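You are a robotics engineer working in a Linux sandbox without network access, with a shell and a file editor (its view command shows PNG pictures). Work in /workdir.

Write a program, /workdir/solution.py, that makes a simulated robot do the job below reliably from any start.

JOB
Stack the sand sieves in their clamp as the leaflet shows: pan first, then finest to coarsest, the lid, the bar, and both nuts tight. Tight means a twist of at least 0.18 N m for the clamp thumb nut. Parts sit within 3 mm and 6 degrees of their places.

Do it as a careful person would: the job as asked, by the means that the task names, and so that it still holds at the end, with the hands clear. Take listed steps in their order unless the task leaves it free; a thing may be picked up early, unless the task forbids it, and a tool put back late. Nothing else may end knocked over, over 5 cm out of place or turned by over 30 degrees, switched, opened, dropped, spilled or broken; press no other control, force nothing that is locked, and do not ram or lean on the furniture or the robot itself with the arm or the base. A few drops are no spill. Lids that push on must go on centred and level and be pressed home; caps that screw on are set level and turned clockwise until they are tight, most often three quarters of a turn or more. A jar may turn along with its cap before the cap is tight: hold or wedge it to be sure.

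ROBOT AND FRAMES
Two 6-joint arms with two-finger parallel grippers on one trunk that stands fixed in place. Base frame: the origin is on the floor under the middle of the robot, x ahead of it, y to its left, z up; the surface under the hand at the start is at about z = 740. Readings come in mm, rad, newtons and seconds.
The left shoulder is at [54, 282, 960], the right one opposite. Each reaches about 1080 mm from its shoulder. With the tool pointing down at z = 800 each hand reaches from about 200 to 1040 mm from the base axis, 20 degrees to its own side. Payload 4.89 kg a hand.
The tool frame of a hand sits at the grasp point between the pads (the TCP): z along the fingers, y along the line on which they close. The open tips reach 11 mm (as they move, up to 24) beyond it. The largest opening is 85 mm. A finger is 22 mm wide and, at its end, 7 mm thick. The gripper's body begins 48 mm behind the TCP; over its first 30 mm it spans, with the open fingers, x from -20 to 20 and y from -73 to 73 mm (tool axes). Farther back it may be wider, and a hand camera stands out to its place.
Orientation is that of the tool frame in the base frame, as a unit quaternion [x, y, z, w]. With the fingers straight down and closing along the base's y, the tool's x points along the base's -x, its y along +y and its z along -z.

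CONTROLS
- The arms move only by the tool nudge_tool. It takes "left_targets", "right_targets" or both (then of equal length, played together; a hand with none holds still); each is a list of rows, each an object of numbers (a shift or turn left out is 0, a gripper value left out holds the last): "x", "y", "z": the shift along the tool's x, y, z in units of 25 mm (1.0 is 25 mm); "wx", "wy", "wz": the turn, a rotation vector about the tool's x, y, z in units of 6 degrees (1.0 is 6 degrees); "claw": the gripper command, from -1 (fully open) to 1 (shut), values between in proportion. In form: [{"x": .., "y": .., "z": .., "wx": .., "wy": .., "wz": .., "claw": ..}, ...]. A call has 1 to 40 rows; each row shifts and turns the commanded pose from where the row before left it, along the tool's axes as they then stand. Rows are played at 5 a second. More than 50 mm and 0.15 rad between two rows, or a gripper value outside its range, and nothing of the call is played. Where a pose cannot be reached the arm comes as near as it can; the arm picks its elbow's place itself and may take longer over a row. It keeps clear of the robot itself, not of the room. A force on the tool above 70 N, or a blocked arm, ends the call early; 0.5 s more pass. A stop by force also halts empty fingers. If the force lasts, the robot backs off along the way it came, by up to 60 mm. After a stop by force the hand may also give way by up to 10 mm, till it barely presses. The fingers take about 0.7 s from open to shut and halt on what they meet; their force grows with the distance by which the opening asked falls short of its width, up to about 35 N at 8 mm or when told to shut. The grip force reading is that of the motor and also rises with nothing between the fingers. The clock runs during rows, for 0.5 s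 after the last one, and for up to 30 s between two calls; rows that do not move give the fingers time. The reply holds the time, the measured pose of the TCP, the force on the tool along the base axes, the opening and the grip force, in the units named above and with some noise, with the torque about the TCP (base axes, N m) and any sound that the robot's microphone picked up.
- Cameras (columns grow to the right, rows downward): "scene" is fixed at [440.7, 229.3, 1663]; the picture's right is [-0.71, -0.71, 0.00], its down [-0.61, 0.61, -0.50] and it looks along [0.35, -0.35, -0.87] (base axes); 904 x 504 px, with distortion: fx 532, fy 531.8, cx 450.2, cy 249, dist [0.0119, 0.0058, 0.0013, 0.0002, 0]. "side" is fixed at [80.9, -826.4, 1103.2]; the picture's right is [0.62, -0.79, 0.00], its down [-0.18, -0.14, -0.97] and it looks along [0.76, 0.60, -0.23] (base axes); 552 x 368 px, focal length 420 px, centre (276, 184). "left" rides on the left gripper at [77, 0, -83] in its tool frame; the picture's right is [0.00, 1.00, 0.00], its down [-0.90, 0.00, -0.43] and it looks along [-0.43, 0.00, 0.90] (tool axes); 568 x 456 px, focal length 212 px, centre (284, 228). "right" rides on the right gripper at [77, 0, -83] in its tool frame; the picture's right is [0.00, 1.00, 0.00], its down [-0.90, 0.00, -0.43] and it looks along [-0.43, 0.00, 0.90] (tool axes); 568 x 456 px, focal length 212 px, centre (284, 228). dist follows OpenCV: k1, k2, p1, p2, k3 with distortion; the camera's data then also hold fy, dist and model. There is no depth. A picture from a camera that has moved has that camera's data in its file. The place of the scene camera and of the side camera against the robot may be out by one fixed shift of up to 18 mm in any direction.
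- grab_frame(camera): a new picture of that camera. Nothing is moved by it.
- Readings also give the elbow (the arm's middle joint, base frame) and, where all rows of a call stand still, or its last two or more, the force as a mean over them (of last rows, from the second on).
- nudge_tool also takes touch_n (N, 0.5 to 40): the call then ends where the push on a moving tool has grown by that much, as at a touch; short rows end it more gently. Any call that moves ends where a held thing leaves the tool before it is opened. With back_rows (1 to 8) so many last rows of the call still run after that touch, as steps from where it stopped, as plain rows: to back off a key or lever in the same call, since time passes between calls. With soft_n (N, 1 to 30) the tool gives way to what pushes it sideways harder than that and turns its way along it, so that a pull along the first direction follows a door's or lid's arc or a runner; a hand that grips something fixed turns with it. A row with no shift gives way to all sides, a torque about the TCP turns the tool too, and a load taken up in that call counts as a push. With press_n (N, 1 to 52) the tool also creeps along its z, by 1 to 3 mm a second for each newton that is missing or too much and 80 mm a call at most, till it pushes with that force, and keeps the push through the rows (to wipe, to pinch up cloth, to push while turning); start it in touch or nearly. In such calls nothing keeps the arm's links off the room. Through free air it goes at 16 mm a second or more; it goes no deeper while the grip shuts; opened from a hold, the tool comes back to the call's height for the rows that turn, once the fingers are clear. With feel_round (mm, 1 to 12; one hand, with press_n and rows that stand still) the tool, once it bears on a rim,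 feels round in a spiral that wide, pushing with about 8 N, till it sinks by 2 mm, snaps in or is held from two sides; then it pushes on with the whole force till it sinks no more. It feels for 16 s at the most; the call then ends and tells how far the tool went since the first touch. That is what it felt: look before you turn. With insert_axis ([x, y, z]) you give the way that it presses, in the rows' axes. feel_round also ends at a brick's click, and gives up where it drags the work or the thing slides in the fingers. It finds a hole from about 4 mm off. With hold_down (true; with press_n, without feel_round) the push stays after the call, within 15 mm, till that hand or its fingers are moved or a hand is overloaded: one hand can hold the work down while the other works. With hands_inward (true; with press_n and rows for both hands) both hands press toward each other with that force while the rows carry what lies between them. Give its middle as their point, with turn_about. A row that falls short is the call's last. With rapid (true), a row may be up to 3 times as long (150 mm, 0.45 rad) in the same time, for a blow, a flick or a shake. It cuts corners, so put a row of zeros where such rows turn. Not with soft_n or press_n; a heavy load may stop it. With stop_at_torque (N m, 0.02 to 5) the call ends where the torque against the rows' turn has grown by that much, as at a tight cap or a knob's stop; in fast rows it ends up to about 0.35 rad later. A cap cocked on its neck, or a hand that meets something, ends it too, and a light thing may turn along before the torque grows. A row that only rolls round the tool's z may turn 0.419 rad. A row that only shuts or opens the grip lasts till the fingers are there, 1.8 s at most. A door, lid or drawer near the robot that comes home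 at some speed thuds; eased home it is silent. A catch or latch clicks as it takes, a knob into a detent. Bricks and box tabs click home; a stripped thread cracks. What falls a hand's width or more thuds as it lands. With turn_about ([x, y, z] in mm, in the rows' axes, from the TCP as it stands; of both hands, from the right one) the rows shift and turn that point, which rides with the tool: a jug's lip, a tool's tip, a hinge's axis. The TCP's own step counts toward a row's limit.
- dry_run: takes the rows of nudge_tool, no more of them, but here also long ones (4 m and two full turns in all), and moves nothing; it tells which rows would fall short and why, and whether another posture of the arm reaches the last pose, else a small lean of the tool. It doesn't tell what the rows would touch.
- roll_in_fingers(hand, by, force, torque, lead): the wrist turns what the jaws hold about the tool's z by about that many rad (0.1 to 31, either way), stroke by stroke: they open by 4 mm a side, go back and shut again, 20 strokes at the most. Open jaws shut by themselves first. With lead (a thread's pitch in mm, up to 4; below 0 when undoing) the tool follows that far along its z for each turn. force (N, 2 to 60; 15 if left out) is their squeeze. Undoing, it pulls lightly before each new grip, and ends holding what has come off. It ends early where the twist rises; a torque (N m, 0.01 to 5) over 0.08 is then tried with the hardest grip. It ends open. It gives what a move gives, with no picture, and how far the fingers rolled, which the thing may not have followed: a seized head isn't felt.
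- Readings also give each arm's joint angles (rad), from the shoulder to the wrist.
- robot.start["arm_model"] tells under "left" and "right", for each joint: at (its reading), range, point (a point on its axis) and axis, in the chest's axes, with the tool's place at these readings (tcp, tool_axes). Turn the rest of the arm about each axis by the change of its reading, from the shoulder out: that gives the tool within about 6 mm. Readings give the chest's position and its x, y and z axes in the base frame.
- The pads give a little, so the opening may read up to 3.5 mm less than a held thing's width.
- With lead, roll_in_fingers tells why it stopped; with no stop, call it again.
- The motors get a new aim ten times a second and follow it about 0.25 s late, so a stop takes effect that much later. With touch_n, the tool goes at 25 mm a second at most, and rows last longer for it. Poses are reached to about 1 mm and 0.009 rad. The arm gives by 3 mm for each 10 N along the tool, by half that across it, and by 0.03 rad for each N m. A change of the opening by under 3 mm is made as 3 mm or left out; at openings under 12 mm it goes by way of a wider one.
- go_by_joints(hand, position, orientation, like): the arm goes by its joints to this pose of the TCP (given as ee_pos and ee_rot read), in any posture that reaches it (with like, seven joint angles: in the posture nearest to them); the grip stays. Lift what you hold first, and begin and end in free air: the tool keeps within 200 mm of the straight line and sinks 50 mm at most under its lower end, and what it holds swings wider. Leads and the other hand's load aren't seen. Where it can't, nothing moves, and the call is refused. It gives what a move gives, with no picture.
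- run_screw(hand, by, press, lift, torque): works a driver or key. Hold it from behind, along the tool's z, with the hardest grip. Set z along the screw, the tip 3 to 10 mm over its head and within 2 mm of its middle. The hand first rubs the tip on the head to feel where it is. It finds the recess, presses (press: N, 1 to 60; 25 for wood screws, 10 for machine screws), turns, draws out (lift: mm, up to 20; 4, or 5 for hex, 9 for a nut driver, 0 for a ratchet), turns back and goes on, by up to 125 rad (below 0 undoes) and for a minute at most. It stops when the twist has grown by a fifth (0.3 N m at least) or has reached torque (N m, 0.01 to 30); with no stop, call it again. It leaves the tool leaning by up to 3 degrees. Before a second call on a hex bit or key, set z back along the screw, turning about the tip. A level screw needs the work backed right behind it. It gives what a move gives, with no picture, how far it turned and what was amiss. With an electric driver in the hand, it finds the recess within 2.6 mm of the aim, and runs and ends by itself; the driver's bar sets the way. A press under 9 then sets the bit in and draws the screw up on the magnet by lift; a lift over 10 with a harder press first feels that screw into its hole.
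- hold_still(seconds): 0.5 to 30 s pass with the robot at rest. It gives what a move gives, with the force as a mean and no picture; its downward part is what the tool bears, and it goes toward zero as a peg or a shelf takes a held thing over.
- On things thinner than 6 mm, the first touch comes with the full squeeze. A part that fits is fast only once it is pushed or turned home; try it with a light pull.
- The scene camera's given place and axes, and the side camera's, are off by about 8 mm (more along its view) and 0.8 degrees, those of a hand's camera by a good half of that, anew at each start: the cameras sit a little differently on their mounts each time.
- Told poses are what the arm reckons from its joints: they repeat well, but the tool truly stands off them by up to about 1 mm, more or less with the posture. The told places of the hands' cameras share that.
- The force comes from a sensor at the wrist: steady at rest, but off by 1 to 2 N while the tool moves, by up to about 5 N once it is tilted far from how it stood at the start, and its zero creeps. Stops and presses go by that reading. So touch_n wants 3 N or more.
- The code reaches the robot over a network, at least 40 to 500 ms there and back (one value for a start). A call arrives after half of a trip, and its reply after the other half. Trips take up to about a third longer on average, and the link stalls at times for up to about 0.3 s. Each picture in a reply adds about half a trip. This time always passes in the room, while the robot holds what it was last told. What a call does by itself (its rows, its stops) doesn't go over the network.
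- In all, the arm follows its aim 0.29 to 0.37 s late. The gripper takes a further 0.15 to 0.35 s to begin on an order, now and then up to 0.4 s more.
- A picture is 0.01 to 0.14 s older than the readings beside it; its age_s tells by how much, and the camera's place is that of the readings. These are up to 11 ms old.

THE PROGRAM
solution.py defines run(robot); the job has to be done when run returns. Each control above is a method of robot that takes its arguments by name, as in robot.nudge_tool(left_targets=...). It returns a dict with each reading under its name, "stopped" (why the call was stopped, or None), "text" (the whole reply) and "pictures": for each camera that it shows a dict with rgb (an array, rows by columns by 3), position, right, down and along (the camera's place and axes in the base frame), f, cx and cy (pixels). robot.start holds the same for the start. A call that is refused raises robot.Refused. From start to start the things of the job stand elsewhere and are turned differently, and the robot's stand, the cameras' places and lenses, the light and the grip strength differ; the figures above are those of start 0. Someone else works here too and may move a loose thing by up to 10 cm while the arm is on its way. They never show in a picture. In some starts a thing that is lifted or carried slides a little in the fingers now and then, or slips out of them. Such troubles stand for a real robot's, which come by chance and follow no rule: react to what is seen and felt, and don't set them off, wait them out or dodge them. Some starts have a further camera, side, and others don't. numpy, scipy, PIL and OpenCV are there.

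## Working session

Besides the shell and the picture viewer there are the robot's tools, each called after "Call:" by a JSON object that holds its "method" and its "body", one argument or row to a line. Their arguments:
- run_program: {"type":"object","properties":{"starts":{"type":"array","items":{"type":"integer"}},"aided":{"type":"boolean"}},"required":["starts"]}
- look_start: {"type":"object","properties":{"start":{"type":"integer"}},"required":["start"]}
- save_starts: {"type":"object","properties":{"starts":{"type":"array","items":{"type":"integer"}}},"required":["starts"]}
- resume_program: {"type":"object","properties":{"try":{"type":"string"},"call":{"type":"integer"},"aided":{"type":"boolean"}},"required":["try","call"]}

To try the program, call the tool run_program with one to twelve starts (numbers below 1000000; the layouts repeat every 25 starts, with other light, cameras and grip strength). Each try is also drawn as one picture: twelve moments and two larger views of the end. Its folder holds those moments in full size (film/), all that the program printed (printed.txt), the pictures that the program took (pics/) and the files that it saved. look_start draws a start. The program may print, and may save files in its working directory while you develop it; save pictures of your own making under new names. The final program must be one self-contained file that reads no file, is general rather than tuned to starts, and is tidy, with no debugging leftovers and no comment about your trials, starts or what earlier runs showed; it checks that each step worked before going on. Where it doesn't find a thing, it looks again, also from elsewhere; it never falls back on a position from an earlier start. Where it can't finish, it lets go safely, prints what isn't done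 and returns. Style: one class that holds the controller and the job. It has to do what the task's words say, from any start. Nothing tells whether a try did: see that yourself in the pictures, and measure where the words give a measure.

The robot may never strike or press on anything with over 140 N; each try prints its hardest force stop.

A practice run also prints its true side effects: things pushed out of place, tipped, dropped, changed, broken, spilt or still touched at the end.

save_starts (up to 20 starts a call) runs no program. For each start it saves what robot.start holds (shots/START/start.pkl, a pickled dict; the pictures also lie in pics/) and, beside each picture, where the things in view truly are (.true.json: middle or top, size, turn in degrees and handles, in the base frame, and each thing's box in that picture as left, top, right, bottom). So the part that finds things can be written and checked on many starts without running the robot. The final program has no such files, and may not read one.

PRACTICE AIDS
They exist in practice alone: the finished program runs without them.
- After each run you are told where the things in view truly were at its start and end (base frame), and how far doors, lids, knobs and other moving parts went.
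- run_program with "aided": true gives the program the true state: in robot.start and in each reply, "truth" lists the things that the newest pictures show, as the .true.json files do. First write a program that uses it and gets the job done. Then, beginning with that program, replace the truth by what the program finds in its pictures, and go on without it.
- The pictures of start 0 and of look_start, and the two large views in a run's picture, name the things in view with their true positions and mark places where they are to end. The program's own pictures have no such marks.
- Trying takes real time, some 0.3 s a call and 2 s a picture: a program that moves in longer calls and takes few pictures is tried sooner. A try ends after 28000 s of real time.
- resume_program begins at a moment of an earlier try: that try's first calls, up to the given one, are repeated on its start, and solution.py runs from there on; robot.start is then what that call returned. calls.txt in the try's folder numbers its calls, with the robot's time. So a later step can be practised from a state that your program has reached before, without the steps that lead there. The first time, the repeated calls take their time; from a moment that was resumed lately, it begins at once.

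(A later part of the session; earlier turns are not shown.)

```bash
cd /workdir && ls && cat mk.sh && wc -l src/*.py && cat src/a_head.py src/b_motion.py
```

```text
dev
lg.sh
mk.sh
pics
res.sh
runs
rv.sh
shots
solution.py
src
src_v0
start0
#!/bin/bash
cd /workdir
if [ "$1" = final ]; then cat src/*.py > solution.py; else cat src/*.py dev/trace.py "$@" > solution.py; fi
python3 -c "compile(open('solution.py').read(),'s','exec')"
  139 src/a_head.py
  345 src/b_motion.py
  280 src/c_vision.py
  296 src/d_job.py
  142 src/e_nuts.py
 1202 total
"""Stack the sand sieves in their clamp: pan, sieves from fine to coarse, lid, bar and both nuts.

Lengths are in mm and angles in degrees unless a name says otherwise. A pose is a pair of a
position and a rotation matrix; a part's own frame stands at the middle of its underside.
"""
from functools import cache
from types import SimpleNamespace as Record

import cv2
import numpy as np
from scipy import ndimage
from scipy.spatial.transform import Rotation

# The kit.
TABLE_Z = 740.0
RINGS = ("pan", "blue", "green", "yellow", "red")  # pan, then 0.25, 0.5, 2 and 4 mm mesh
NUTS = ("first nut", "second nut")
PARTS = (*RINGS, "lid", "bar", *NUTS)
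RING_RADIUS, RING_HEIGHT, RING_PITCH, WALL_RADIUS = 51.0, 34.0, 27.0, 48.5
LID_RADIUS, LID_TOP, KNOB_RADIUS, KNOB_TOP = 50.0, 10.0, 12.0, 27.0
BAR_HALF, BAR_UNDERSIDE, BAR_TOP = (90.0, 12.0), 22.0, 34.0
NUT_RADIUS, NUT_HEIGHT = 14.0, 14.0
PLATE_HALF, PLATE_TOP, RECESS_FLOOR = (100.0, 68.0), 19.0, 12.0
ROD_OFFSET, ROD_RADIUS, ROD_TOP = 74.0, 3.0, 202.0
THREAD_PITCH, FREE_TURNS = 1.0, 6.0  # turns of a nut from the tip of its rod down to the bar
TIGHT_TWIST = 0.22  # N m; leaves a margin over the 0.18 asked for

# How each kind of part is held: height of the finger tips, opening before and after, gap when held.
HOLDS = {
    "ring": Record(floor=14.0, opening=24.0, release=14.0, gap=(1.5, 7.0)),
    "lid": Record(floor=12.0, opening=44.0, release=36.0, gap=(20.0, 26.5)),
    "bar": Record(floor=22.0, opening=44.0, release=36.0, gap=(20.0, 26.5)),
    "nut": Record(floor=2.5, opening=44.0, release=38.0, gap=(24.0, 30.0)),
}

# The robot.
HANDS = ("right", "left")
UPPER_ARM, FOREARM, WRIST_OFFSET, WRIST_LINK, TOOL_LENGTH = 425.0, 392.0, 134.0, 100.0, 242.0
TIP, PAD_HALF, FULL_OPENING = 24.0, 11.0, 85.0
UP = np.array([0.0, 0.0, 1.0])
DOWN = np.diag([-1.0, 1.0, -1.0])

# Seeing. A tint is the log of red over green and of blue over green, less that of the table.
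GREY = (-0.31, 0.07)
BANDS = {"blue": (-0.55, 0.6), "green": (-0.82, -0.47), "yellow": (0.02, -1.55), "red": (1.0, -0.19)}
BRASS = -0.33  # brass is less blue than this
SHAPES = {  # from above: half sizes, corner radius, height, and how far in from the outline it is solid
    "clamp": (PLATE_HALF, 0, PLATE_TOP, 18), "ring": ((0, 0), LID_RADIUS, 20, 16),
    "bar": (BAR_HALF, 0, BAR_TOP, 12), "nut": ((0, 0), NUT_RADIUS, NUT_HEIGHT, 14),
}
STEP, GLINT, WALL = range(3)  # sorts of edge: between two colours, a bright line, a step on an upright wall
CELL, LAYER = 4.0, 36.0
CELLS = np.stack(np.meshgrid(np.arange(480, 1280, CELL), np.arange(-960, 520, CELL), TABLE_Z, indexing="ij"), -1)[:, :, 0]
LOOKOUTS = {  # x, y, yaw and lean of the tool
    "right": ((740, -620, 0, 0), (850, -620, -25, 20), (860, -400, 15, 20), (740, -420, -70, 0), (760, -260, 70, 0),
              (760, -170, 0, 0)),
    "left": ((740, 220, 0, 0), (830, 200, -5, 20), (840, 20, -25, 20), (740, 60, 70, 0), (700, -20, -70, 0),
             (720, -90, 0, 0)),
}
LOOK_HEIGHT = TABLE_Z + 300

# How far a pose may be off before a picture is taken: shifts in mm, turns in rad.
ON_MOUNT = (5.0, 5.0, 5.0, 0.01, 0.01, 0.01)
ON_TABLE = (10.0, 10.0, 1e-6, 1e-6, 1e-6, 0.1)
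WELL_KNOWN = (1.0, 1.0, 1e-6, 1e-6, 1e-6, 0.004)
IN_HAND = (4.0, 0.8, 4.0, 0.02, 0.08, 0.01)
ON_ROD = (3.0, 3.0, 1.0, 0.005, 0.005, 1e-6)
ON_STACK = (3.0, 3.0, 3.0, 0.04, 0.04, 0.02)


def vec(*values):
    return np.array(values, float)


def norm(v):
    return np.linalg.norm(v, axis=-1)


def unit(v):
    return v / np.maximum(norm(v), 1e-9)[..., None]


def turn(rotation_vector):
    return Rotation.from_rotvec(rotation_vector).as_matrix()


def turn_vector(matrix):
    return Rotation.from_matrix(matrix).as_rotvec()


def spin(yaw):
    return turn(np.radians(yaw)[..., None] * UP)


def yaw_of(matrix):
    """The turn about the vertical that is left of a rotation once its tilt is taken out."""
    return np.degrees(np.arctan2(matrix[..., 1, 0] - matrix[..., 0, 1], matrix[..., 0, 0] + matrix[..., 1, 1]))


def tilt_of(matrix):
    return np.degrees(np.arccos(np.clip(matrix[2, 2], -1, 1)))


def compose(a, b):
    return a[0] + a[1] @ b[0], a[1] @ b[1]


def inverse(a):
    return -a[1].T @ a[0], a[1].T


def raised(pose, height):
    return pose[0] + height * UP, pose[1]


def shifted(pose, change):
    """The pose after a small shift and turn (six numbers, mm and rad) along its own axes."""
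    return compose(pose, (change[:3], turn(change[3:])))


def placed(pose, points):
    return pose[0] + points @ pose[1].T


def sample(image, pixels):
    """Values of a picture between its pixels; zero outside of it."""
    rows = pixels.reshape(-1, pixels.shape[-2], 2).astype(np.float32)
    return cv2.remap(image, rows, None, cv2.INTER_LINEAR).reshape(pixels.shape[:-1] + image.shape[2:])


def circle(radius, z, count, x=0.0, y=0.0):
    a = np.linspace(0, 2 * np.pi, count, endpoint=False)
    return np.stack([x + radius * np.cos(a), y + radius * np.sin(a), np.full(count, z)], -1)


def kind_of(name):
    return "ring" if name in RINGS else "nut" if name in NUTS else name


class SieveStacker:
    """The controller and the job."""

    def __init__(self, robot):
        self.robot = robot
        self.state = robot.start
        chest, axes = vec(*self.state["chest position"]), np.array(self.state["chest axes"])
        self.shoulder = {h: chest + vec(*self.state["arm_model"][h]["point"][0]) @ axes for h in HANDS}
        self.aim = {h: self.pose(h) for h in HANDS}
        self.load = {h: None for h in HANDS}
        self.parts = {}
        self.stacked = []
        self.clamp = None
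        self.eye = {h: compose(inverse(self.pose(h)), self.told_pose(self.state["pictures"][h])) for h in HANDS}
        self.mount = {h: np.zeros(6) for h in HANDS}
        self.table_tint = {}
        self.margin = np.zeros(CELLS.shape[:2])
        self.clutter = np.full((1, 1, 1), np.inf)
        self.top_offset = np.zeros(3)
        self.nuts = {}
        self.setbacks = []

    # ------------------------------------------------------------------ moving

    def pose(self, hand):
        return vec(*self.state[hand + "_ee_pos"]), Rotation.from_quat(self.state[hand + "_ee_rot"]).as_matrix()

    def force(self, hand):
        return vec(*self.state[hand + "_ft_force"])

    def torque(self, hand):
        return vec(*self.state[hand + "_ft_torque"])

    def gap(self, hand):
        return self.state[hand + "_finger_gap"]

    def rest(self, seconds=0.6):
        self.state = self.robot.hold_still(seconds=seconds)

    def play(self, hand, poses, opening=None, free=True, **options):
        """Lead the tool through the poses, one row each; tells why it was stopped, if it was."""
        rows, last = [], self.aim[hand]
        for pose in poses:
            shift, rotation = compose(inverse(last), pose)
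            values = [*shift / 25.0, *np.degrees(turn_vector(rotation)) / 6.0]
            rows.append(dict(zip(("x", "y", "z", "wx", "wy", "wz"), map(float, values))))
            last = pose
        if opening is not None:
            rows[0]["claw"] = float(np.clip(1 - 2 * opening / FULL_OPENING, -1, 1))
        for i in range(0, len(rows), 40):
            self.state = self.robot.nudge_tool(**{hand + "_targets": rows[i:i + 40]}, **options)
            if self.state["stopped"] or "out of reach" in self.state["text"]:
                self.aim[hand] = self.pose(hand)
                return self.state["stopped"] or "out of reach"
        if free:
            shift, rotation = compose(inverse(last), self.pose(hand))
            angle = turn_vector(rotation)
            last = compose(last, (shift * (1.0 if norm(shift) > 1.5 else 0.5),
                                  turn(angle * (1.0 if norm(angle) > 0.01 else 0.5))))
        self.aim[hand] = last
        return None

    @staticmethod
    def line(start, end, step=40.0, angle=7.0):
        """Poses from one to another; yaw and tilt are blended apart, so the wrist never rolls the long way."""
        yaws = [yaw_of(pose[1] @ DOWN) for pose in (start, end)]
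        tilts = [turn_vector(pose[1] @ DOWN @ spin(yaw).T) for pose, yaw in zip((start, end), yaws)]
        swing = abs(yaws[1] - yaws[0]) + np.degrees(norm(tilts[1] - tilts[0]))
        count = int(max(1, np.ceil(norm(end[0] - start[0]) / step), np.ceil(swing / angle)))
        s = np.arange(1, count + 1) / count
        points = start[0] + s[:, None] * (end[0] - start[0])
        rotations = turn(tilts[0] + s[:, None] * (tilts[1] - tilts[0])) @ spin(yaws[0] + s * (yaws[1] - yaws[0])) @ DOWN
        return list(zip(points, rotations))

    def move(self, hand, pose, step=20.0, **options):
        return self.play(hand, self.line(self.aim[hand], pose, step), **options)

    def settle(self, hand, pose, within=0.6):
        """Go to a pose in free air and take out what the arm is off by."""
        for _ in range(4):
            self.move(hand, pose)
            if norm(self.pose(hand)[0] - pose[0]) < within:
                break

    def grip(self, hand, opening):
        self.play(hand, [self.aim[hand]] * 3, opening, free=False)

    def travel(self, hand, goal, opening=None):
        """Go to a pose by the shortest of a few detours that is in reach and clear of everything."""
        start = self.aim[hand]
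        ends = self.judge(hand, np.array([start[0], goal[0]]), np.array([start[1], goal[1]]), opening)
        want_room, want_slack = min(30.0, ends.room.min() - 2), min(10.0, ends.slack.min() - 1)

        def via(pose, height, back):
            inward = unit((self.shoulder[hand] - pose[0]) * (1, 1, 0))
            return raised((pose[0] + back * inward, pose[1]), max(0.0, TABLE_Z + height - pose[0][2]))

        routes = [[start, via(start, h0, b0), via(goal, h1, b1), goal]
                  for h0, h1 in ((0, 0), (150, 150), (285, 0), (0, 285), (285, 285), (330, 330))
                  for b0 in (0, 60, 150, 260) for b1 in (0, 60, 150, 260)]
        load = self.load[hand]

        def length(route):  # what is carried had better stay over the table
            astray = load and any(self.look_up(self.margin, compose(pose, load.seat)[0]) == 0 for pose in route[1:3])
            return sum(norm(b[0] - a[0]) for a, b in zip(route, route[1:])) + (400 if astray else 0)

        routes.sort(key=length)
        best, best_room = None, min(2.0, want_room)
        for route in routes:
            legs = [(a, b) for a, b in zip(route, route[1:]) if norm(b[0] - a[0]) > 0 or a is route[1]]
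            fine = [pose for a, b in legs for pose in self.line(a, b, 15.0, 5.0)]
            verdict = self.judge(hand, *map(np.array, zip(*fine)), opening)
            if verdict.slack.min() >= want_slack and verdict.room.min() > best_room:
                best, best_room = legs, verdict.room.min()
                if best_room >= want_room:
                    break
        if best is None:
            return "no clear way"
        step = 30.0 if load else 42.0
        poses = [pose for a, b in best for pose in self.line(a, b, step) + [b]]
        return self.play(hand, poses, opening)

    def park(self, hand):
        if norm(self.aim[hand][0] - self.parking(hand)) > 20:
            self.travel(hand, (self.parking(hand), DOWN))

    def parking(self, hand):
        return self.shoulder[hand] + vec(400, 0, 90)

    def make_way_for(self, hand):
        self.park(HANDS[1 - HANDS.index(hand)])

    def rise(self, hand, height):
        return self.move(hand, raised(self.aim[hand], height))

    # ------------------------------------------------------------------ reach and room

    @staticmethod
    def hand_balls(opening):
        """Balls (x, y, z, radius) in the tool frame that cover the hand; the first twelve are the fingers."""
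        half = opening / 2
        back = 13.0 * (opening / FULL_OPENING) ** 3
        balls = [(x, s * (half + 4), z - back, 7) for x in (-5, 5) for s in (-1, 1) for z in (18, 6, -8)]
        for s in (-1, 1):
            balls += [(0, s * (half + 14), -24 - back, 17), (0, s * (32 + 0.65 * half), -42, 19),
                      (0, s * (44 + 0.3 * half), -62, 21)]
        balls += [(0, 0, -72, 28), (84, 0, -95, 21), (56, 0, -108, 11), (-40, 0, -96, 27)]
        balls += [(0, 0, z, 41) for z in (-115, -140, -165, -190, -215)] + [(0, 0, -TOOL_LENGTH, 55)]
        return np.array(balls, float)

    @staticmethod
    def part_balls(kind):
        if kind == "bar":
            return np.array([(x, 0, 28, 15) for x in np.linspace(-80, 80, 11)] + [(-33, 0, 12, 15), (33, 0, 12, 15)])
        if kind == "nut":
            return np.array([(0, 0, 7, 15.0)])
        return np.column_stack([circle(35, 17, 12), np.full(12, 19.0)])

    def arm_balls(self, hand, points, rotations):
        """For tool poses: the arm's length to spare, the wrist's roll, and balls that cover wrist and forearm."""
        side = 1.0 if hand == "right" else -1.0
        shoulder, axis = self.shoulder[hand], rotations[:, :, 2]
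        wrist = points - TOOL_LENGTH * axis
        out = wrist - shoulder
        heading = np.arctan2(out[:, 1], out[:, 0]) - side * np.arcsin(WRIST_OFFSET / norm(out[:, :2]).clip(150))
        across = np.stack([-np.sin(heading), np.cos(heading), 0 * heading], -1)
        link = unit(np.cross(axis, across))
        knuckle = wrist - WRIST_LINK * link
        end = knuckle - side * WRIST_OFFSET * across
        span = norm(end - shoulder)
        along = unit(end - shoulder)
        run = ((span ** 2 + UPPER_ARM ** 2 - FOREARM ** 2) / (2 * span)).clip(0, UPPER_ARM)
        elbow = shoulder + run[:, None] * along + np.sqrt(UPPER_ARM ** 2 - run ** 2)[:, None] * np.cross(along, across)
        roll = np.degrees(np.arccos(np.clip(-(link * rotations[:, :, 0]).sum(-1), -1, 1)))
        centres = [knuckle, (wrist + knuckle) / 2, (knuckle + end) / 2]
        centres += [end + s * (elbow - end) for s in np.linspace(0, 0.8, 7)]
        return UPPER_ARM + FOREARM - span, roll, np.stack(centres, 1), np.full(len(centres), 60.0)

    def stack_height(self):
        """The height over the table at which the next part comes to rest."""
        rings = sum(name in RINGS for name in self.stacked)
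        return (RECESS_FLOOR + RING_PITCH * rings + LID_TOP * ("lid" in self.stacked)
                + BAR_TOP * ("bar" in self.stacked))

    def obstacles(self, without=None):
        """Upright blocks with round corners: (name, pose, half sizes, corner radius, top)."""
        blocks = []
        for name, pose in self.parts.items():
            if name != without:
                kind, flat = kind_of(name), (vec(*pose[0][:2], TABLE_Z), spin(yaw_of(pose[1])))
                half, radius, top = {"ring": ((0, 0), RING_RADIUS, RING_HEIGHT), "lid": ((0, 0), LID_RADIUS, LID_TOP),
                                     "bar": (BAR_HALF, 0, BAR_TOP), "nut": ((0, 0), NUT_RADIUS, NUT_HEIGHT)}[kind]
                blocks.append((name, flat, half, radius, top + pose[0][2] - TABLE_Z))
                if kind == "lid":
                    blocks.append((name, flat, half, KNOB_RADIUS, KNOB_TOP + pose[0][2] - TABLE_Z))
        if self.clamp is not None:
            blocks.append(("plate", self.clamp, PLATE_HALF, 0, PLATE_TOP))
            blocks.append(("stack", self.clamp, (0, 0), RING_RADIUS, min(self.stack_height() + 6, 180.0)))
            if "bar" in self.stacked:
                blocks.append(("stack", self.clamp, BAR_HALF, 0, self.stack_height()))
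            for side in (-1, 1):
                rod = (self.rod(side), self.clamp[1])
                blocks.append(("rod", rod, (0, 0), *((NUT_RADIUS, ROD_TOP + 8) if "bar" in self.stacked
                                                     else (ROD_RADIUS, ROD_TOP))))
        return blocks

    def rod(self, side):
        return self.clamp[0] + side * ROD_OFFSET * self.clamp[1][:, 0]

    @staticmethod
    def distance(points, block):
        _, (origin, rotation), half, radius, top = block
        local = (points - origin) @ rotation
        flat = np.abs(local[..., :2]) - half
        aside = np.hypot(flat[..., 0].clip(0), flat[..., 1].clip(0)) + flat.max(-1).clip(None, 0) - radius
        above = local[..., 2] - top
        return np.hypot(aside.clip(0), above.clip(0)) + np.maximum(aside, above).clip(None, 0)

    def judge(self, hand, points, rotations, opening=None, without=None, beside=()):
        """Reach to spare, roll and free room at tool poses. The fingers may be close to the blocks in beside."""
        balls = self.hand_balls(self.gap(hand) if opening is None else opening)
        load = self.load[hand]
        if load and not beside:
            held = self.part_balls(kind_of(load.name))
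            balls = np.vstack([balls, np.column_stack([load.seat[0] + held[:, :3] @ load.seat[1].T, held[:, 3]])])
        slack, roll, arm, arm_radii = self.arm_balls(hand, points, rotations)
        centres = np.concatenate([points[:, None] + balls[:, :3] @ rotations.transpose(0, 2, 1), arm], 1)
        radii = np.concatenate([balls[:, 3], arm_radii])
        room = (centres[..., 2] - radii - TABLE_Z)[:, 12 * ("table" in beside):].min(1)
        room = np.minimum(room, (self.look_up(self.clutter, centres) - radii).min(1))
        for block in self.obstacles(without):
            room = np.minimum(room, (self.distance(centres, block) - radii)[:, 12 * (block[0] in beside):].min(1))
        return Record(slack=slack, roll=roll, room=room)

    # ------------------------------------------------------------------ choosing grasps

    @staticmethod
    def grasp(kind, lean, side=1):
        """The tool's pose in the part's frame. It may lean about the line on which the fingers close."""
        rotation = turn(vec(0, -np.radians(lean), 0)) @ DOWN
        offset = 5.0 * np.clip(lean / 30.0, -1, 1)
        height = HOLDS[kind].floor + (PAD_HALF - abs(offset)) * abs(np.sin(np.radians(lean)))
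        pinch = vec(0, side * WALL_RADIUS if kind == "ring" else 0, height)
        return pinch - rotation @ vec(offset, 0, TIP), rotation

    def grasps(self, kind):
        """All ways to hold a kind of part, each with a cost that grows with its lean."""
        found = [Record(lean=lean, cant=0, pose=self.grasp(kind, lean, side),
                        cost=abs(lean) / 15 + (lean / 30) ** 2 + (lean < 0))
                 for lean in (0, 10, 20, 30, 38, 46, -15, -30, -45) for side in ((1, -1) if kind == "ring" else (1,))]
        if kind == "bar":  # a far bar can be fetched by two opposite edges
            for lean in (0, 20):
                for cant in (-35, -25, -15, 15, 25, 35):
                    rotation = turn(vec(np.radians(cant), 0, 0)) @ self.grasp(kind, lean)[1]
                    pose = ((BAR_UNDERSIDE + BAR_TOP) / 2 * UP - rotation @ vec(0, 0, TIP - 10), rotation)
                    found.append(Record(lean=lean, cant=cant, pose=pose, cost=5 + lean / 20 + abs(cant) / 20))
        return found

    def options(self, hand, name):
        """The grasps to choose from; only the present one if the hand holds the part."""
        load = self.load[hand]
        return [Record(cant=0, cost=0, pose=inverse(load.seat))] if load else self.grasps(kind_of(name))

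    def site_costs(self, hand, name, origin, yaws, lifts, beside):
        """What it costs to have the part at a place, for each grasp and yaw; infinite where that can't be done."""
        kind, spins, costs = kind_of(name), spin(np.asarray(yaws, float)), []
        for grasp in self.options(hand, name):
            points = (origin + spins @ grasp.pose[0])[:, None] + np.outer(lifts, UP)
            rotations = np.repeat(spins @ grasp.pose[1], len(lifts), 0)
            verdict = self.judge(hand, points.reshape(-1, 3), rotations, HOLDS[kind].opening, name, beside)
            slack, room = (v.reshape(len(yaws), -1).min(1) for v in (verdict.slack, verdict.room))
            roll = verdict.roll.reshape(len(yaws), -1).max(1)
            cost = ((35 - slack).clip(0) / 12) ** 2 + ((28 - room).clip(0) / 8) ** 2 + (roll / 110) ** 2
            possible = (slack > 8) & (room > 4) & (roll < 160) & (abs(yaw_of(spins)) < 172)
            costs.append(np.where(possible, cost, np.inf))
        return np.array(costs)

    def table_costs(self, hand, name, pose):
        yaws = yaw_of(pose[1]) + vec(0, 180) if name == "bar" else np.arange(-165.0, 166, 15)
        return yaws, self.site_costs(hand, name, pose[0], yaws, (0, 20, 45, 70), ("table",))

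    def stack_costs(self, hand, name, origin):
        kind = kind_of(name)
        yaws = yaw_of(self.clamp[1]) + vec(0, 180) if kind == "bar" else np.arange(-170.0, 171, 10)
        lifts = np.linspace(0, self.entry_height(kind), 8 if kind == "ring" else 3)
        beside = ("table", "plate", "stack") + (("rod",) if kind == "nut" else ())
        costs = self.site_costs(hand, name, origin, yaws, lifts, beside)
        costs[[grasp.cant != 0 for grasp in self.options(hand, name)]] = np.inf
        return yaws, costs

    def entry_height(self, kind):
        """How far over its place a part is brought in, to be clear of the rods."""
        return ROD_TOP + 18 - self.stack_height() - (BAR_UNDERSIDE - 6 if kind == "bar" else 0)

    def best_transfer(self, hand, name, source, target):
        grasps = self.grasps(kind_of(name))
        total = source[1].min(1) + target[1].min(1)
        total += [grasp.cost + 2 * self.setbacks.count((name, hand, grasp.lean)) for grasp in grasps]
        i = int(np.argmin(total))
        return Record(hand=hand, cost=total[i], grasp=grasps[i].pose, lean=grasps[i].lean, spot=None,
                      pick_yaw=source[0][np.argmin(source[1][i])], place_yaw=target[0][np.argmin(target[1][i])])

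    def free_spots(self, name):
        """Places on the table, within reach of both arms, where a part can be set down; the roomiest first."""
        xs, ys = np.meshgrid(np.arange(600.0, 960, 20), np.arange(-560.0, 300, 20))
        origins = np.column_stack([xs.ravel(), ys.ravel(), np.full(xs.size, TABLE_Z)])
        balls, spots = self.part_balls(kind_of(name)), []
        for yaw in (range(0, 180, 30) if name == "bar" else (0,)):
            points = origins[:, None] + (balls[:, :3] * (1, 1, 0)) @ spin(yaw).T
            room = np.min([self.distance(points, block) for block in self.obstacles(name)], 0)
            room = (np.minimum(room, self.look_up(self.margin, points)) - balls[:, 3]).min(1)
            spots += [(origin, yaw, min(r, 45.0)) for origin, r in zip(origins, room) if r > 14]
        return spots

    def plan(self, name, origin):
        """Choose hand and grasp to bring a part to its place, or else to a spot from which that can be done."""
        picks = {h: self.table_costs(h, name, self.parts[name]) for h in HANDS}
        places = {h: self.stack_costs(h, name, origin) for h in HANDS}
        best = min((self.best_transfer(h, name, picks[h], places[h]) for h in HANDS), key=lambda t: t.cost)
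        if best.cost < 7:
            return best
        lean_costs = [grasp.cost for grasp in self.grasps(kind_of(name))]
        first = min(HANDS, key=lambda h: np.min(picks[h][1].min(1) + lean_costs))
        second = min(HANDS, key=lambda h: np.min(places[h][1].min(1) + lean_costs))

        def promise(spot):
            stretch = sum(max(0.0, norm((spot[0] - self.shoulder[h])[:2]) - 850) for h in (first, second))
            return 0.3 * stretch - spot[2] + 0.01 * norm(spot[0] - self.parts[name][0])

        tried = []
        for spot, yaw, room in sorted(self.free_spots(name), key=promise):
            if any(norm(spot - other) < 50 and yaw == other_yaw for other, other_yaw in tried):
                continue
            tried.append((spot, yaw))
            pose = (spot, spin(yaw))
            leg = self.best_transfer(first, name, picks[first], self.table_costs(first, name, pose))
            onward = self.best_transfer(second, name, self.table_costs(second, name, pose), places[second])
            leg.cost += onward.cost + 4 + (45 - room) / 15
            leg.spot = spot
            if leg.cost < best.cost:
                best = leg
            if len(tried) >= (40 if name == "bar" or not np.isfinite(best.cost) else 5):
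                break
        return best if np.isfinite(best.cost) else None
```

```bash
cd /workdir && cat src/c_vision.py
```

```text
    # ------------------------------------------------------------------ seeing

    @staticmethod
    def told_pose(picture):
        axes = np.column_stack([picture[key] for key in ("right", "down", "along")])
        return vec(*picture["position"]), Rotation.from_matrix(axes).as_matrix()

    def snap(self, hand):
        """A picture from a hand's camera, with its tints (log of red and of blue over green) and what the hand hides."""
        picture = self.robot.grab_frame(camera=hand)["pictures"][hand]
        image = cv2.GaussianBlur(picture["rgb"].astype(np.float32), (0, 0), 0.6)
        logs, told = np.log(image + 6), self.told_pose(picture)
        view = Record(hand=hand, told=told, tool=compose(told, inverse(self.eye[hand])), image=image,
                      tint=logs[..., ::2] - logs[..., 1:2], focal=picture["f"], centre=vec(picture["cx"], picture["cy"]))
        view.clear = np.zeros(image.shape[:2], np.float32)
        view.clear[3:-3, 3:-3] = 1
        for corners in self.hand_hulls(self.gap(hand)):
            self.blot(view.clear, view, placed(view.tool, corners))
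        view.beyond, load = view.clear.copy(), self.load[hand]
        if load:
            top = self.outline(load.name)[:, :3] * (1.06, 1.06, 1)
            self.blot(view.beyond, view, placed(compose(view.tool, load.seat), np.vstack([top, top * (1, 1, 0)])))
        return view

    @staticmethod
    def hand_hulls(opening):
        """Corner points, in the tool frame, of convex pieces that cover the gripper as its camera sees it."""
        half, tip = opening / 2, TIP - 13.0 * (opening / FULL_OPENING) ** 3
        pieces = [[(12, half - 1, tip + 1), (12, half + 8, tip + 1), (12, half + 15, tip - 10),
                   (12, half + 17, tip - 45), (12, half - 1, tip - 45)],
                  [(20, half + 2, tip - 38), (20, half + 20, tip - 38), (20, 26, -90), (20, 2, -90)],
                  [(14, half + 18, tip - 40), (14, half + 32, tip - 42), (14, 62 + 0.3 * half, -78), (14, 20, -95)],
                  [(22, 0, -50), (22, 36, -50), (38, 42, -80), (38, 0, -80)]]
        return [vec(*[(sx * x, sy * y, z) for x, y, z in piece for sx in (-1, 1)]) for piece in pieces for sy in (-1, 1)]

    def camera(self, view):
        return shifted(view.told, self.mount[view.hand])

    def project(self, view, points):
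        position, axes = self.camera(view)
        local = (points - position) @ axes
        return (view.centre + view.focal * local[..., :2] / local[..., 2:].clip(5)).clip(-9999, 9999)

    def blot(self, mask, view, corners):
        cv2.fillConvexPoly(mask, cv2.convexHull(self.project(view, corners).round().astype(np.int32)), 0)

    @staticmethod
    @cache
    def outline(name):
        """A thing's edges, as rows of a point, the way the edge runs there, and its sort."""
        def arc(radius, z, count, x=0.0, sort=STEP):
            return np.column_stack([circle(radius, z, count, x), np.cross(UP, circle(1, 0, count)), np.full(count, sort)])

        def frame(half, z, corner, pitch):
            return np.array([[*spin(90.0 * quarter) @ (out, s, z), *spin(90.0 * quarter)[:, 1], STEP]
                             for quarter, (out, along) in enumerate((half, half[::-1]) * 2)
                             for s in np.linspace(corner - along, along - corner, int(2 * along / pitch) + 2)])

        ends = (-ROD_OFFSET, ROD_OFFSET)
        if name in RINGS:
            walls = [(50.0, 7.3)] + [(49.9, 12.8)] * (name != "pan")
            edges = [arc(49.0, RING_HEIGHT, 72, sort=GLINT)] + [arc(*wall, 48, sort=WALL) for wall in walls]
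        elif name == "lid":
            edges = [arc(LID_RADIUS, LID_TOP, 72)]
        elif name == "bar":
            edges = [frame(BAR_HALF, BAR_TOP, 3, 5)] + [arc(3.7, BAR_TOP, 8, x) for x in ends]
        elif name in NUTS:
            edges = [arc(NUT_RADIUS - 0.6, NUT_HEIGHT, 24), arc(ROD_RADIUS, NUT_HEIGHT, 8)]
        else:
            edges = [frame(PLATE_HALF, PLATE_TOP, 14, 6), arc(47.6, PLATE_TOP, 36)]
            edges += [arc(7.0, PLATE_TOP + 2.5, 8, x) for x in ends]
        return np.vstack(edges)

    def in_sight(self, view, thing):
        """Those of a thing's edge points that the picture shows."""
        model = self.outline(thing.name)
        points, load = placed(thing.pose, model[:, :3]), self.load[view.hand]
        back = unit(self.camera(view)[0] - points)
        facing = (back * (np.cross(model[:, 3:6], UP) @ thing.pose[1].T)).sum(1)
        seen = sample(view.clear if load and load.name == thing.name else view.beyond, self.project(view, points)) > 0.99
        seen &= (model[:, 6] != WALL) | (facing * view.focal / norm(self.camera(view)[0] - points) > 0.45)
        rays = points[:, None] + back[:, None] * np.arange(4.0, 200, 6)[:, None]
        for block in self.obstacles(thing.name):
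            if block[0] not in ("plate", "rod") and norm((block[1][0] - thing.pose[0])[:2]) < 250 and seen.any():
                seen[seen] = self.distance(rays[seen], block).min(1) > -1
        return model[seen]

    def match(self, view, thing, reach):
        """Find a thing's edges within reach (pixels) of where they should show.

        Gives how far off each is, how distinct it is, and how it moves with the camera's and the thing's pose.
        """
        model = self.in_sight(view, thing)
        if len(model) < 12:
            return None
        points = placed(thing.pose, model[:, :3])
        pixels = self.project(view, points)
        normals = unit(self.project(view, placed(thing.pose, model[:, :3] + model[:, 3:6])) - pixels) @ [[0, 1], [-1, 0]]
        steps = np.arange(-reach - 4, reach + 4.1, 0.5)
        colour = sample(view.image, pixels[:, None] + steps[:, None] * normals[:, None])
        change = colour[:, 5:-3] - colour[:, 3:-5]
        edge = np.hypot(change.mean(-1), 3 * change.std(-1))
        gold = colour @ vec((0.5, 0.5, -0.4), (0.6, 0.6, -1.2)).T
        line = (gold[:, 4:-4] - np.maximum(gold[:, :-8], gold[:, 8:])).max(-1).clip(0)
        strength = np.where(model[:, 6:] == GLINT, line, edge) / (colour.mean((1, 2))[:, None] + 30)
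        steps, rows = steps[4:-4], np.arange(len(model))
        shifts = np.stack(np.meshgrid(*[np.arange(-reach, reach + 0.1, 0.5)] * 2), -1).reshape(-1, 2)
        shifts = shifts[norm(shifts) <= reach]
        across = shifts @ normals.T
        votes = np.tanh(strength / 0.15)[rows, np.round(2 * (across - steps[0])).astype(int)].mean(1)
        near = strength * np.exp(-0.5 * ((steps - across[np.argmax(votes)][:, None]) / min(2.0, 1 + reach / 4)) ** 2)
        k = np.argmax(near, 1).clip(2, len(steps) - 3)
        k += np.argmax([strength[rows, k + i] for i in (-1, 0, 1)], 0) - 1
        before, peak, after = (strength[rows, k + i] for i in (-1, 0, 1))
        offset = steps[k] + 0.25 * (after - before) / (2 * peak - before - after).clip(1e-6)
        weight = np.tanh(peak / 0.08) ** 2 * (peak >= np.maximum(before, after))
        position, axes = self.camera(view)
        local = (points - position) @ axes
        slope = np.column_stack([normals, -(normals * local[:, :2]).sum(1) / local[:, 2]]) * view.focal / local[:, 2:]
        own = slope @ axes.T @ thing.pose[1]
        return Record(offset=offset.clip(steps[0], steps[-1]), weight=weight, model=model, pixels=pixels, normals=normals,
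                      slopes=np.hstack([-slope, np.cross(slope, local), own, np.cross(model[:, :3], own)]))

    def fit(self, views, things, reaches, calibrate=False):
        """Move the things, and if asked the cameras on their mounts, till their edges lie on those in the pictures.

        Each thing has a name, a pose and how far each of its six freedoms may be off. It is given the
        number and the share of its edge points that were found.
        """
        spread = np.concatenate([2 * (ON_MOUNT if calibrate else (1e-6,) * 6)] + [t.spread for t in things])
        moved = np.zeros(len(spread))
        for reach in reaches:
            found = [(view, i, self.match(view, thing, reach)) for view in views for i, thing in enumerate(things)]
            found = [entry for entry in found if entry[2]]
            step = np.zeros(len(spread))
            for width in (reach, reach / 2, reach / 4, 0, 0, 0):
                normal, pull = np.diag(spread ** -2.0), -moved / spread ** 2
                for view, i, edges in found:
                    columns = np.r_[6 * HANDS.index(view.hand) + np.arange(6), 12 + 6 * i + np.arange(6)]
                    edges.miss = edges.offset - edges.slopes @ step[columns]
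                    weighted = edges.slopes.T * edges.weight / (1 + (edges.miss / max(width, 0.6)) ** 2) ** 2
                    normal[np.ix_(columns, columns)] += weighted @ edges.slopes
                    pull[columns] += weighted @ edges.offset
                step = np.linalg.solve(normal, pull)
            moved += step
            for i, hand in enumerate(HANDS):
                self.mount[hand] = self.mount[hand] + step[6 * i:6 * i + 6]
            for i, thing in enumerate(things):
                thing.pose = shifted(thing.pose, step[12 + 6 * i:18 + 6 * i])
                hits = np.concatenate([[0.0]] + [e.weight * (abs(e.miss) < 1.0) for _, j, e in found if j == i])
                thing.share, thing.hits = hits.mean(), hits.sum()
        return found

    # ------------------------------------------------------------------ finding things

    def tints(self, view, points):
        """The tints at these points against the table's own, and whether the points are near and in the clear."""
        pixels = self.project(view, points)
        seen = (sample(view.beyond, pixels) > 0.99) & (norm(points - view.told[0]) < 640)
        return sample(view.tint, pixels) - self.table_tint.get(view.hand, 0), seen

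    def overhead(self, views, height):
        """For each cell at a height over the table: how many views show it, as bare table, and as grey."""
        counts = np.zeros((3, *CELLS.shape[:2]), np.float32)
        for view in views:
            tint, seen = self.tints(view, CELLS + height * UP)
            counts += [seen, seen & (norm(tint) < 0.16), seen & (norm(tint - GREY) < 0.16)]
        return counts

    def likeness(self, views, kind):
        """How well a kind of thing fills its outline at each cell, with bare table round it; and its best yaw there."""
        half, radius, height, depth = SHAPES[kind]
        seen, bare, grey = self.overhead(views, height)
        size = int((np.hypot(*half) + radius + 18) / CELL)
        patch = np.stack(np.meshgrid(*[CELL * np.arange(-size, size + 1)] * 2, 0, indexing="ij"), -1)[:, :, 0]

        def share(counts, kernel):
            kernel = (kernel / kernel.sum()).astype(np.float32)
            hits, total = (cv2.filter2D(c, -1, kernel, borderType=cv2.BORDER_CONSTANT) for c in (counts, seen))
            return hits / np.maximum(total, 0.6)

        yaws, scores = np.arange(0.0, 180, 5 if half[0] else 180), []
        for yaw in yaws:
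            out = self.distance(patch, (kind, (np.zeros(3), spin(yaw)), half, radius, np.inf))
            inside = share(seen - bare if kind == "ring" else grey, (out > -depth) & (out < -2))
            scores.append(inside * share(bare, (out > 5) & (out < 16)))
        return np.max(scores, 0), yaws[np.argmax(scores, 0)]

    def identify(self, views, origin):
        """What a round thing may be: pan or lid if its floor is brass, else the sieve with a band of that colour."""
        wall, floor, band = [], [], circle(RING_RADIUS - 1, 21, 72)
        for view in views:
            facing = (unit(self.camera(view)[0] - origin - band) * circle(1, 0, 72)).sum(1) > 0.28
            steep = unit(self.camera(view)[0] - origin)[2] > 0.65
            for found, points, good in ((wall, band, facing), (floor, circle(24, 10, 24), steep)):
                tint, seen = self.tints(view, origin + points)
                found += list(tint[seen & good])
        if len(floor) < 6:
            return []
        if np.median(floor, 0)[1] < BRASS:
            return ["pan", "lid"]
        votes = sorted((sum(norm(tint - colour) < 0.38 for tint in wall), name) for name, colour in BANDS.items())
        return [votes[-1][1]] if votes[-1][0] > 4 + 3 * votes[-2][0] else []

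    def detect(self, views, calibrate=False):
        """Find the clamp and the parts that lie on the table, as far as the views show them; the surest first."""
        things, vacant = [], np.ones(CELLS.shape[:2], bool)
        for kind, count in (("clamp", 1), ("ring", 7), ("bar", 2), ("nut", 4)):
            score, yaws = self.likeness(views, kind)
            for _ in range(count):
                cell = np.unravel_index(np.argmax(score * vacant), score.shape)
                if score[cell] * vacant[cell] < 0.3:
                    break
                pose = (CELLS[cell], spin(yaws[cell]))
                things.append(Record(kind=kind, name=NUTS[0] if kind == "nut" else kind, pose=pose, spread=ON_TABLE))
                vacant &= self.distance(CELLS, (kind, pose, *SHAPES[kind][:2], np.inf)) > 12
                score *= norm(CELLS - pose[0]) > (80 if kind == "ring" else 25)
        for reaches, in_doubt in (((9, 5, 2), [RINGS[1]]), ((4, 2, 2), [])):
            things = [Record(**{**vars(thing), "name": name}) for thing in things
                      for name in (self.identify(views, thing.pose[0]) or in_doubt if thing.kind == "ring" else [thing.name])]
            self.fit(views, things, reaches, calibrate)
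            things.sort(key=lambda thing: -self.belief(thing))
            things = [thing for i, thing in enumerate(things)
                      if all(norm(thing.pose[0] - surer.pose[0]) > 25 for surer in things[:i])]
        return [thing for thing in things if self.belief(thing) > 0]

    @staticmethod
    def belief(thing, least=0.7):
        """Above zero if enough of a fitted thing's edges were found; those of a ring are the faintest."""
        return thing.share * (thing.hits > 10) - (0.33 if thing.name in RINGS else least)

    def sight(self, view, name, pose, spread, reach=12):
        """The pose of a thing that should be at about this pose, or None if the picture doesn't show it there."""
        thing = Record(name=name, pose=pose, spread=spread)
        self.fit([view], [thing], (reach, 4, 2))
        return thing.pose if self.belief(thing, 0.4 if name in NUTS else 0.5) > 0.05 else None

    def register(self, things):
        """Take note of what was found on the table; gives the names."""
        taken = self.stacked + [load.name for load in self.load.values() if load]
        noted = []
        for thing in things:
            if thing.name == "clamp" and "clamp" not in noted:
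                if self.clamp and self.clamp[1][:, 0] @ thing.pose[1][:, 0] < 0:
                    thing.pose = (thing.pose[0], spin(180.0) @ thing.pose[1])
                self.clamp = thing.pose
            elif thing.name not in (*NUTS, *taken, *noted):
                self.parts[thing.name] = thing.pose
            else:
                continue
            noted.append(thing.name)
        nuts = [thing.pose for thing in things if thing.name in NUTS][:2]
        pairs = [(norm(self.parts[name][0] - pose[0]) if name in self.parts else 150.0, name, i)
                 for name in NUTS if name not in taken for i, pose in enumerate(nuts)]
        for _, name, i in sorted(pairs):
            if name not in noted and nuts[i]:
                self.parts[name], nuts[i] = nuts[i], None
                noted.append(name)
        return noted

    def map_table(self, views):
        """Note how far each cell is from the table's edge, and how far each spot over it is from other things on it."""
        seen, bare, _ = self.overhead(views, 0)
        known = np.min([self.distance(CELLS, block) for block in self.obstacles()], 0) < 30
        labels = ndimage.label(ndimage.binary_opening(bare > 0.25 * seen, iterations=2) | known)[0]
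        top = labels == 1 + np.argmax(np.bincount(labels.ravel())[1:])
        self.margin = CELL * ndimage.distance_transform_edt(np.pad(top, 1))[1:-1, 1:-1]
        hull = cv2.fillConvexPoly(np.zeros(top.shape, np.uint8), cv2.convexHull(cv2.findNonZero(np.uint8(top))), 1)
        layers = [ndimage.binary_opening(ndimage.binary_erosion(hull, iterations=6) & ~top & (seen > 0), iterations=2)]
        for height in np.arange(1, 8) * LAYER:
            layers.append(layers[-1] & (self.overhead(views, height - LAYER / 2)[1] == 0))
        solid = np.stack(layers + [np.zeros_like(top)] * 5, -1)
        if solid.any():
            self.clutter = ndimage.distance_transform_edt(~solid, (CELL, CELL, LAYER)).astype(np.float32)

    @staticmethod
    def look_up(grid, points):
        index = np.round((points - CELLS[0, 0]) / (CELL, CELL, LAYER)).astype(int)
        return grid[tuple(index[..., i].clip(0, size - 1) for i, size in enumerate(grid.shape))]
```

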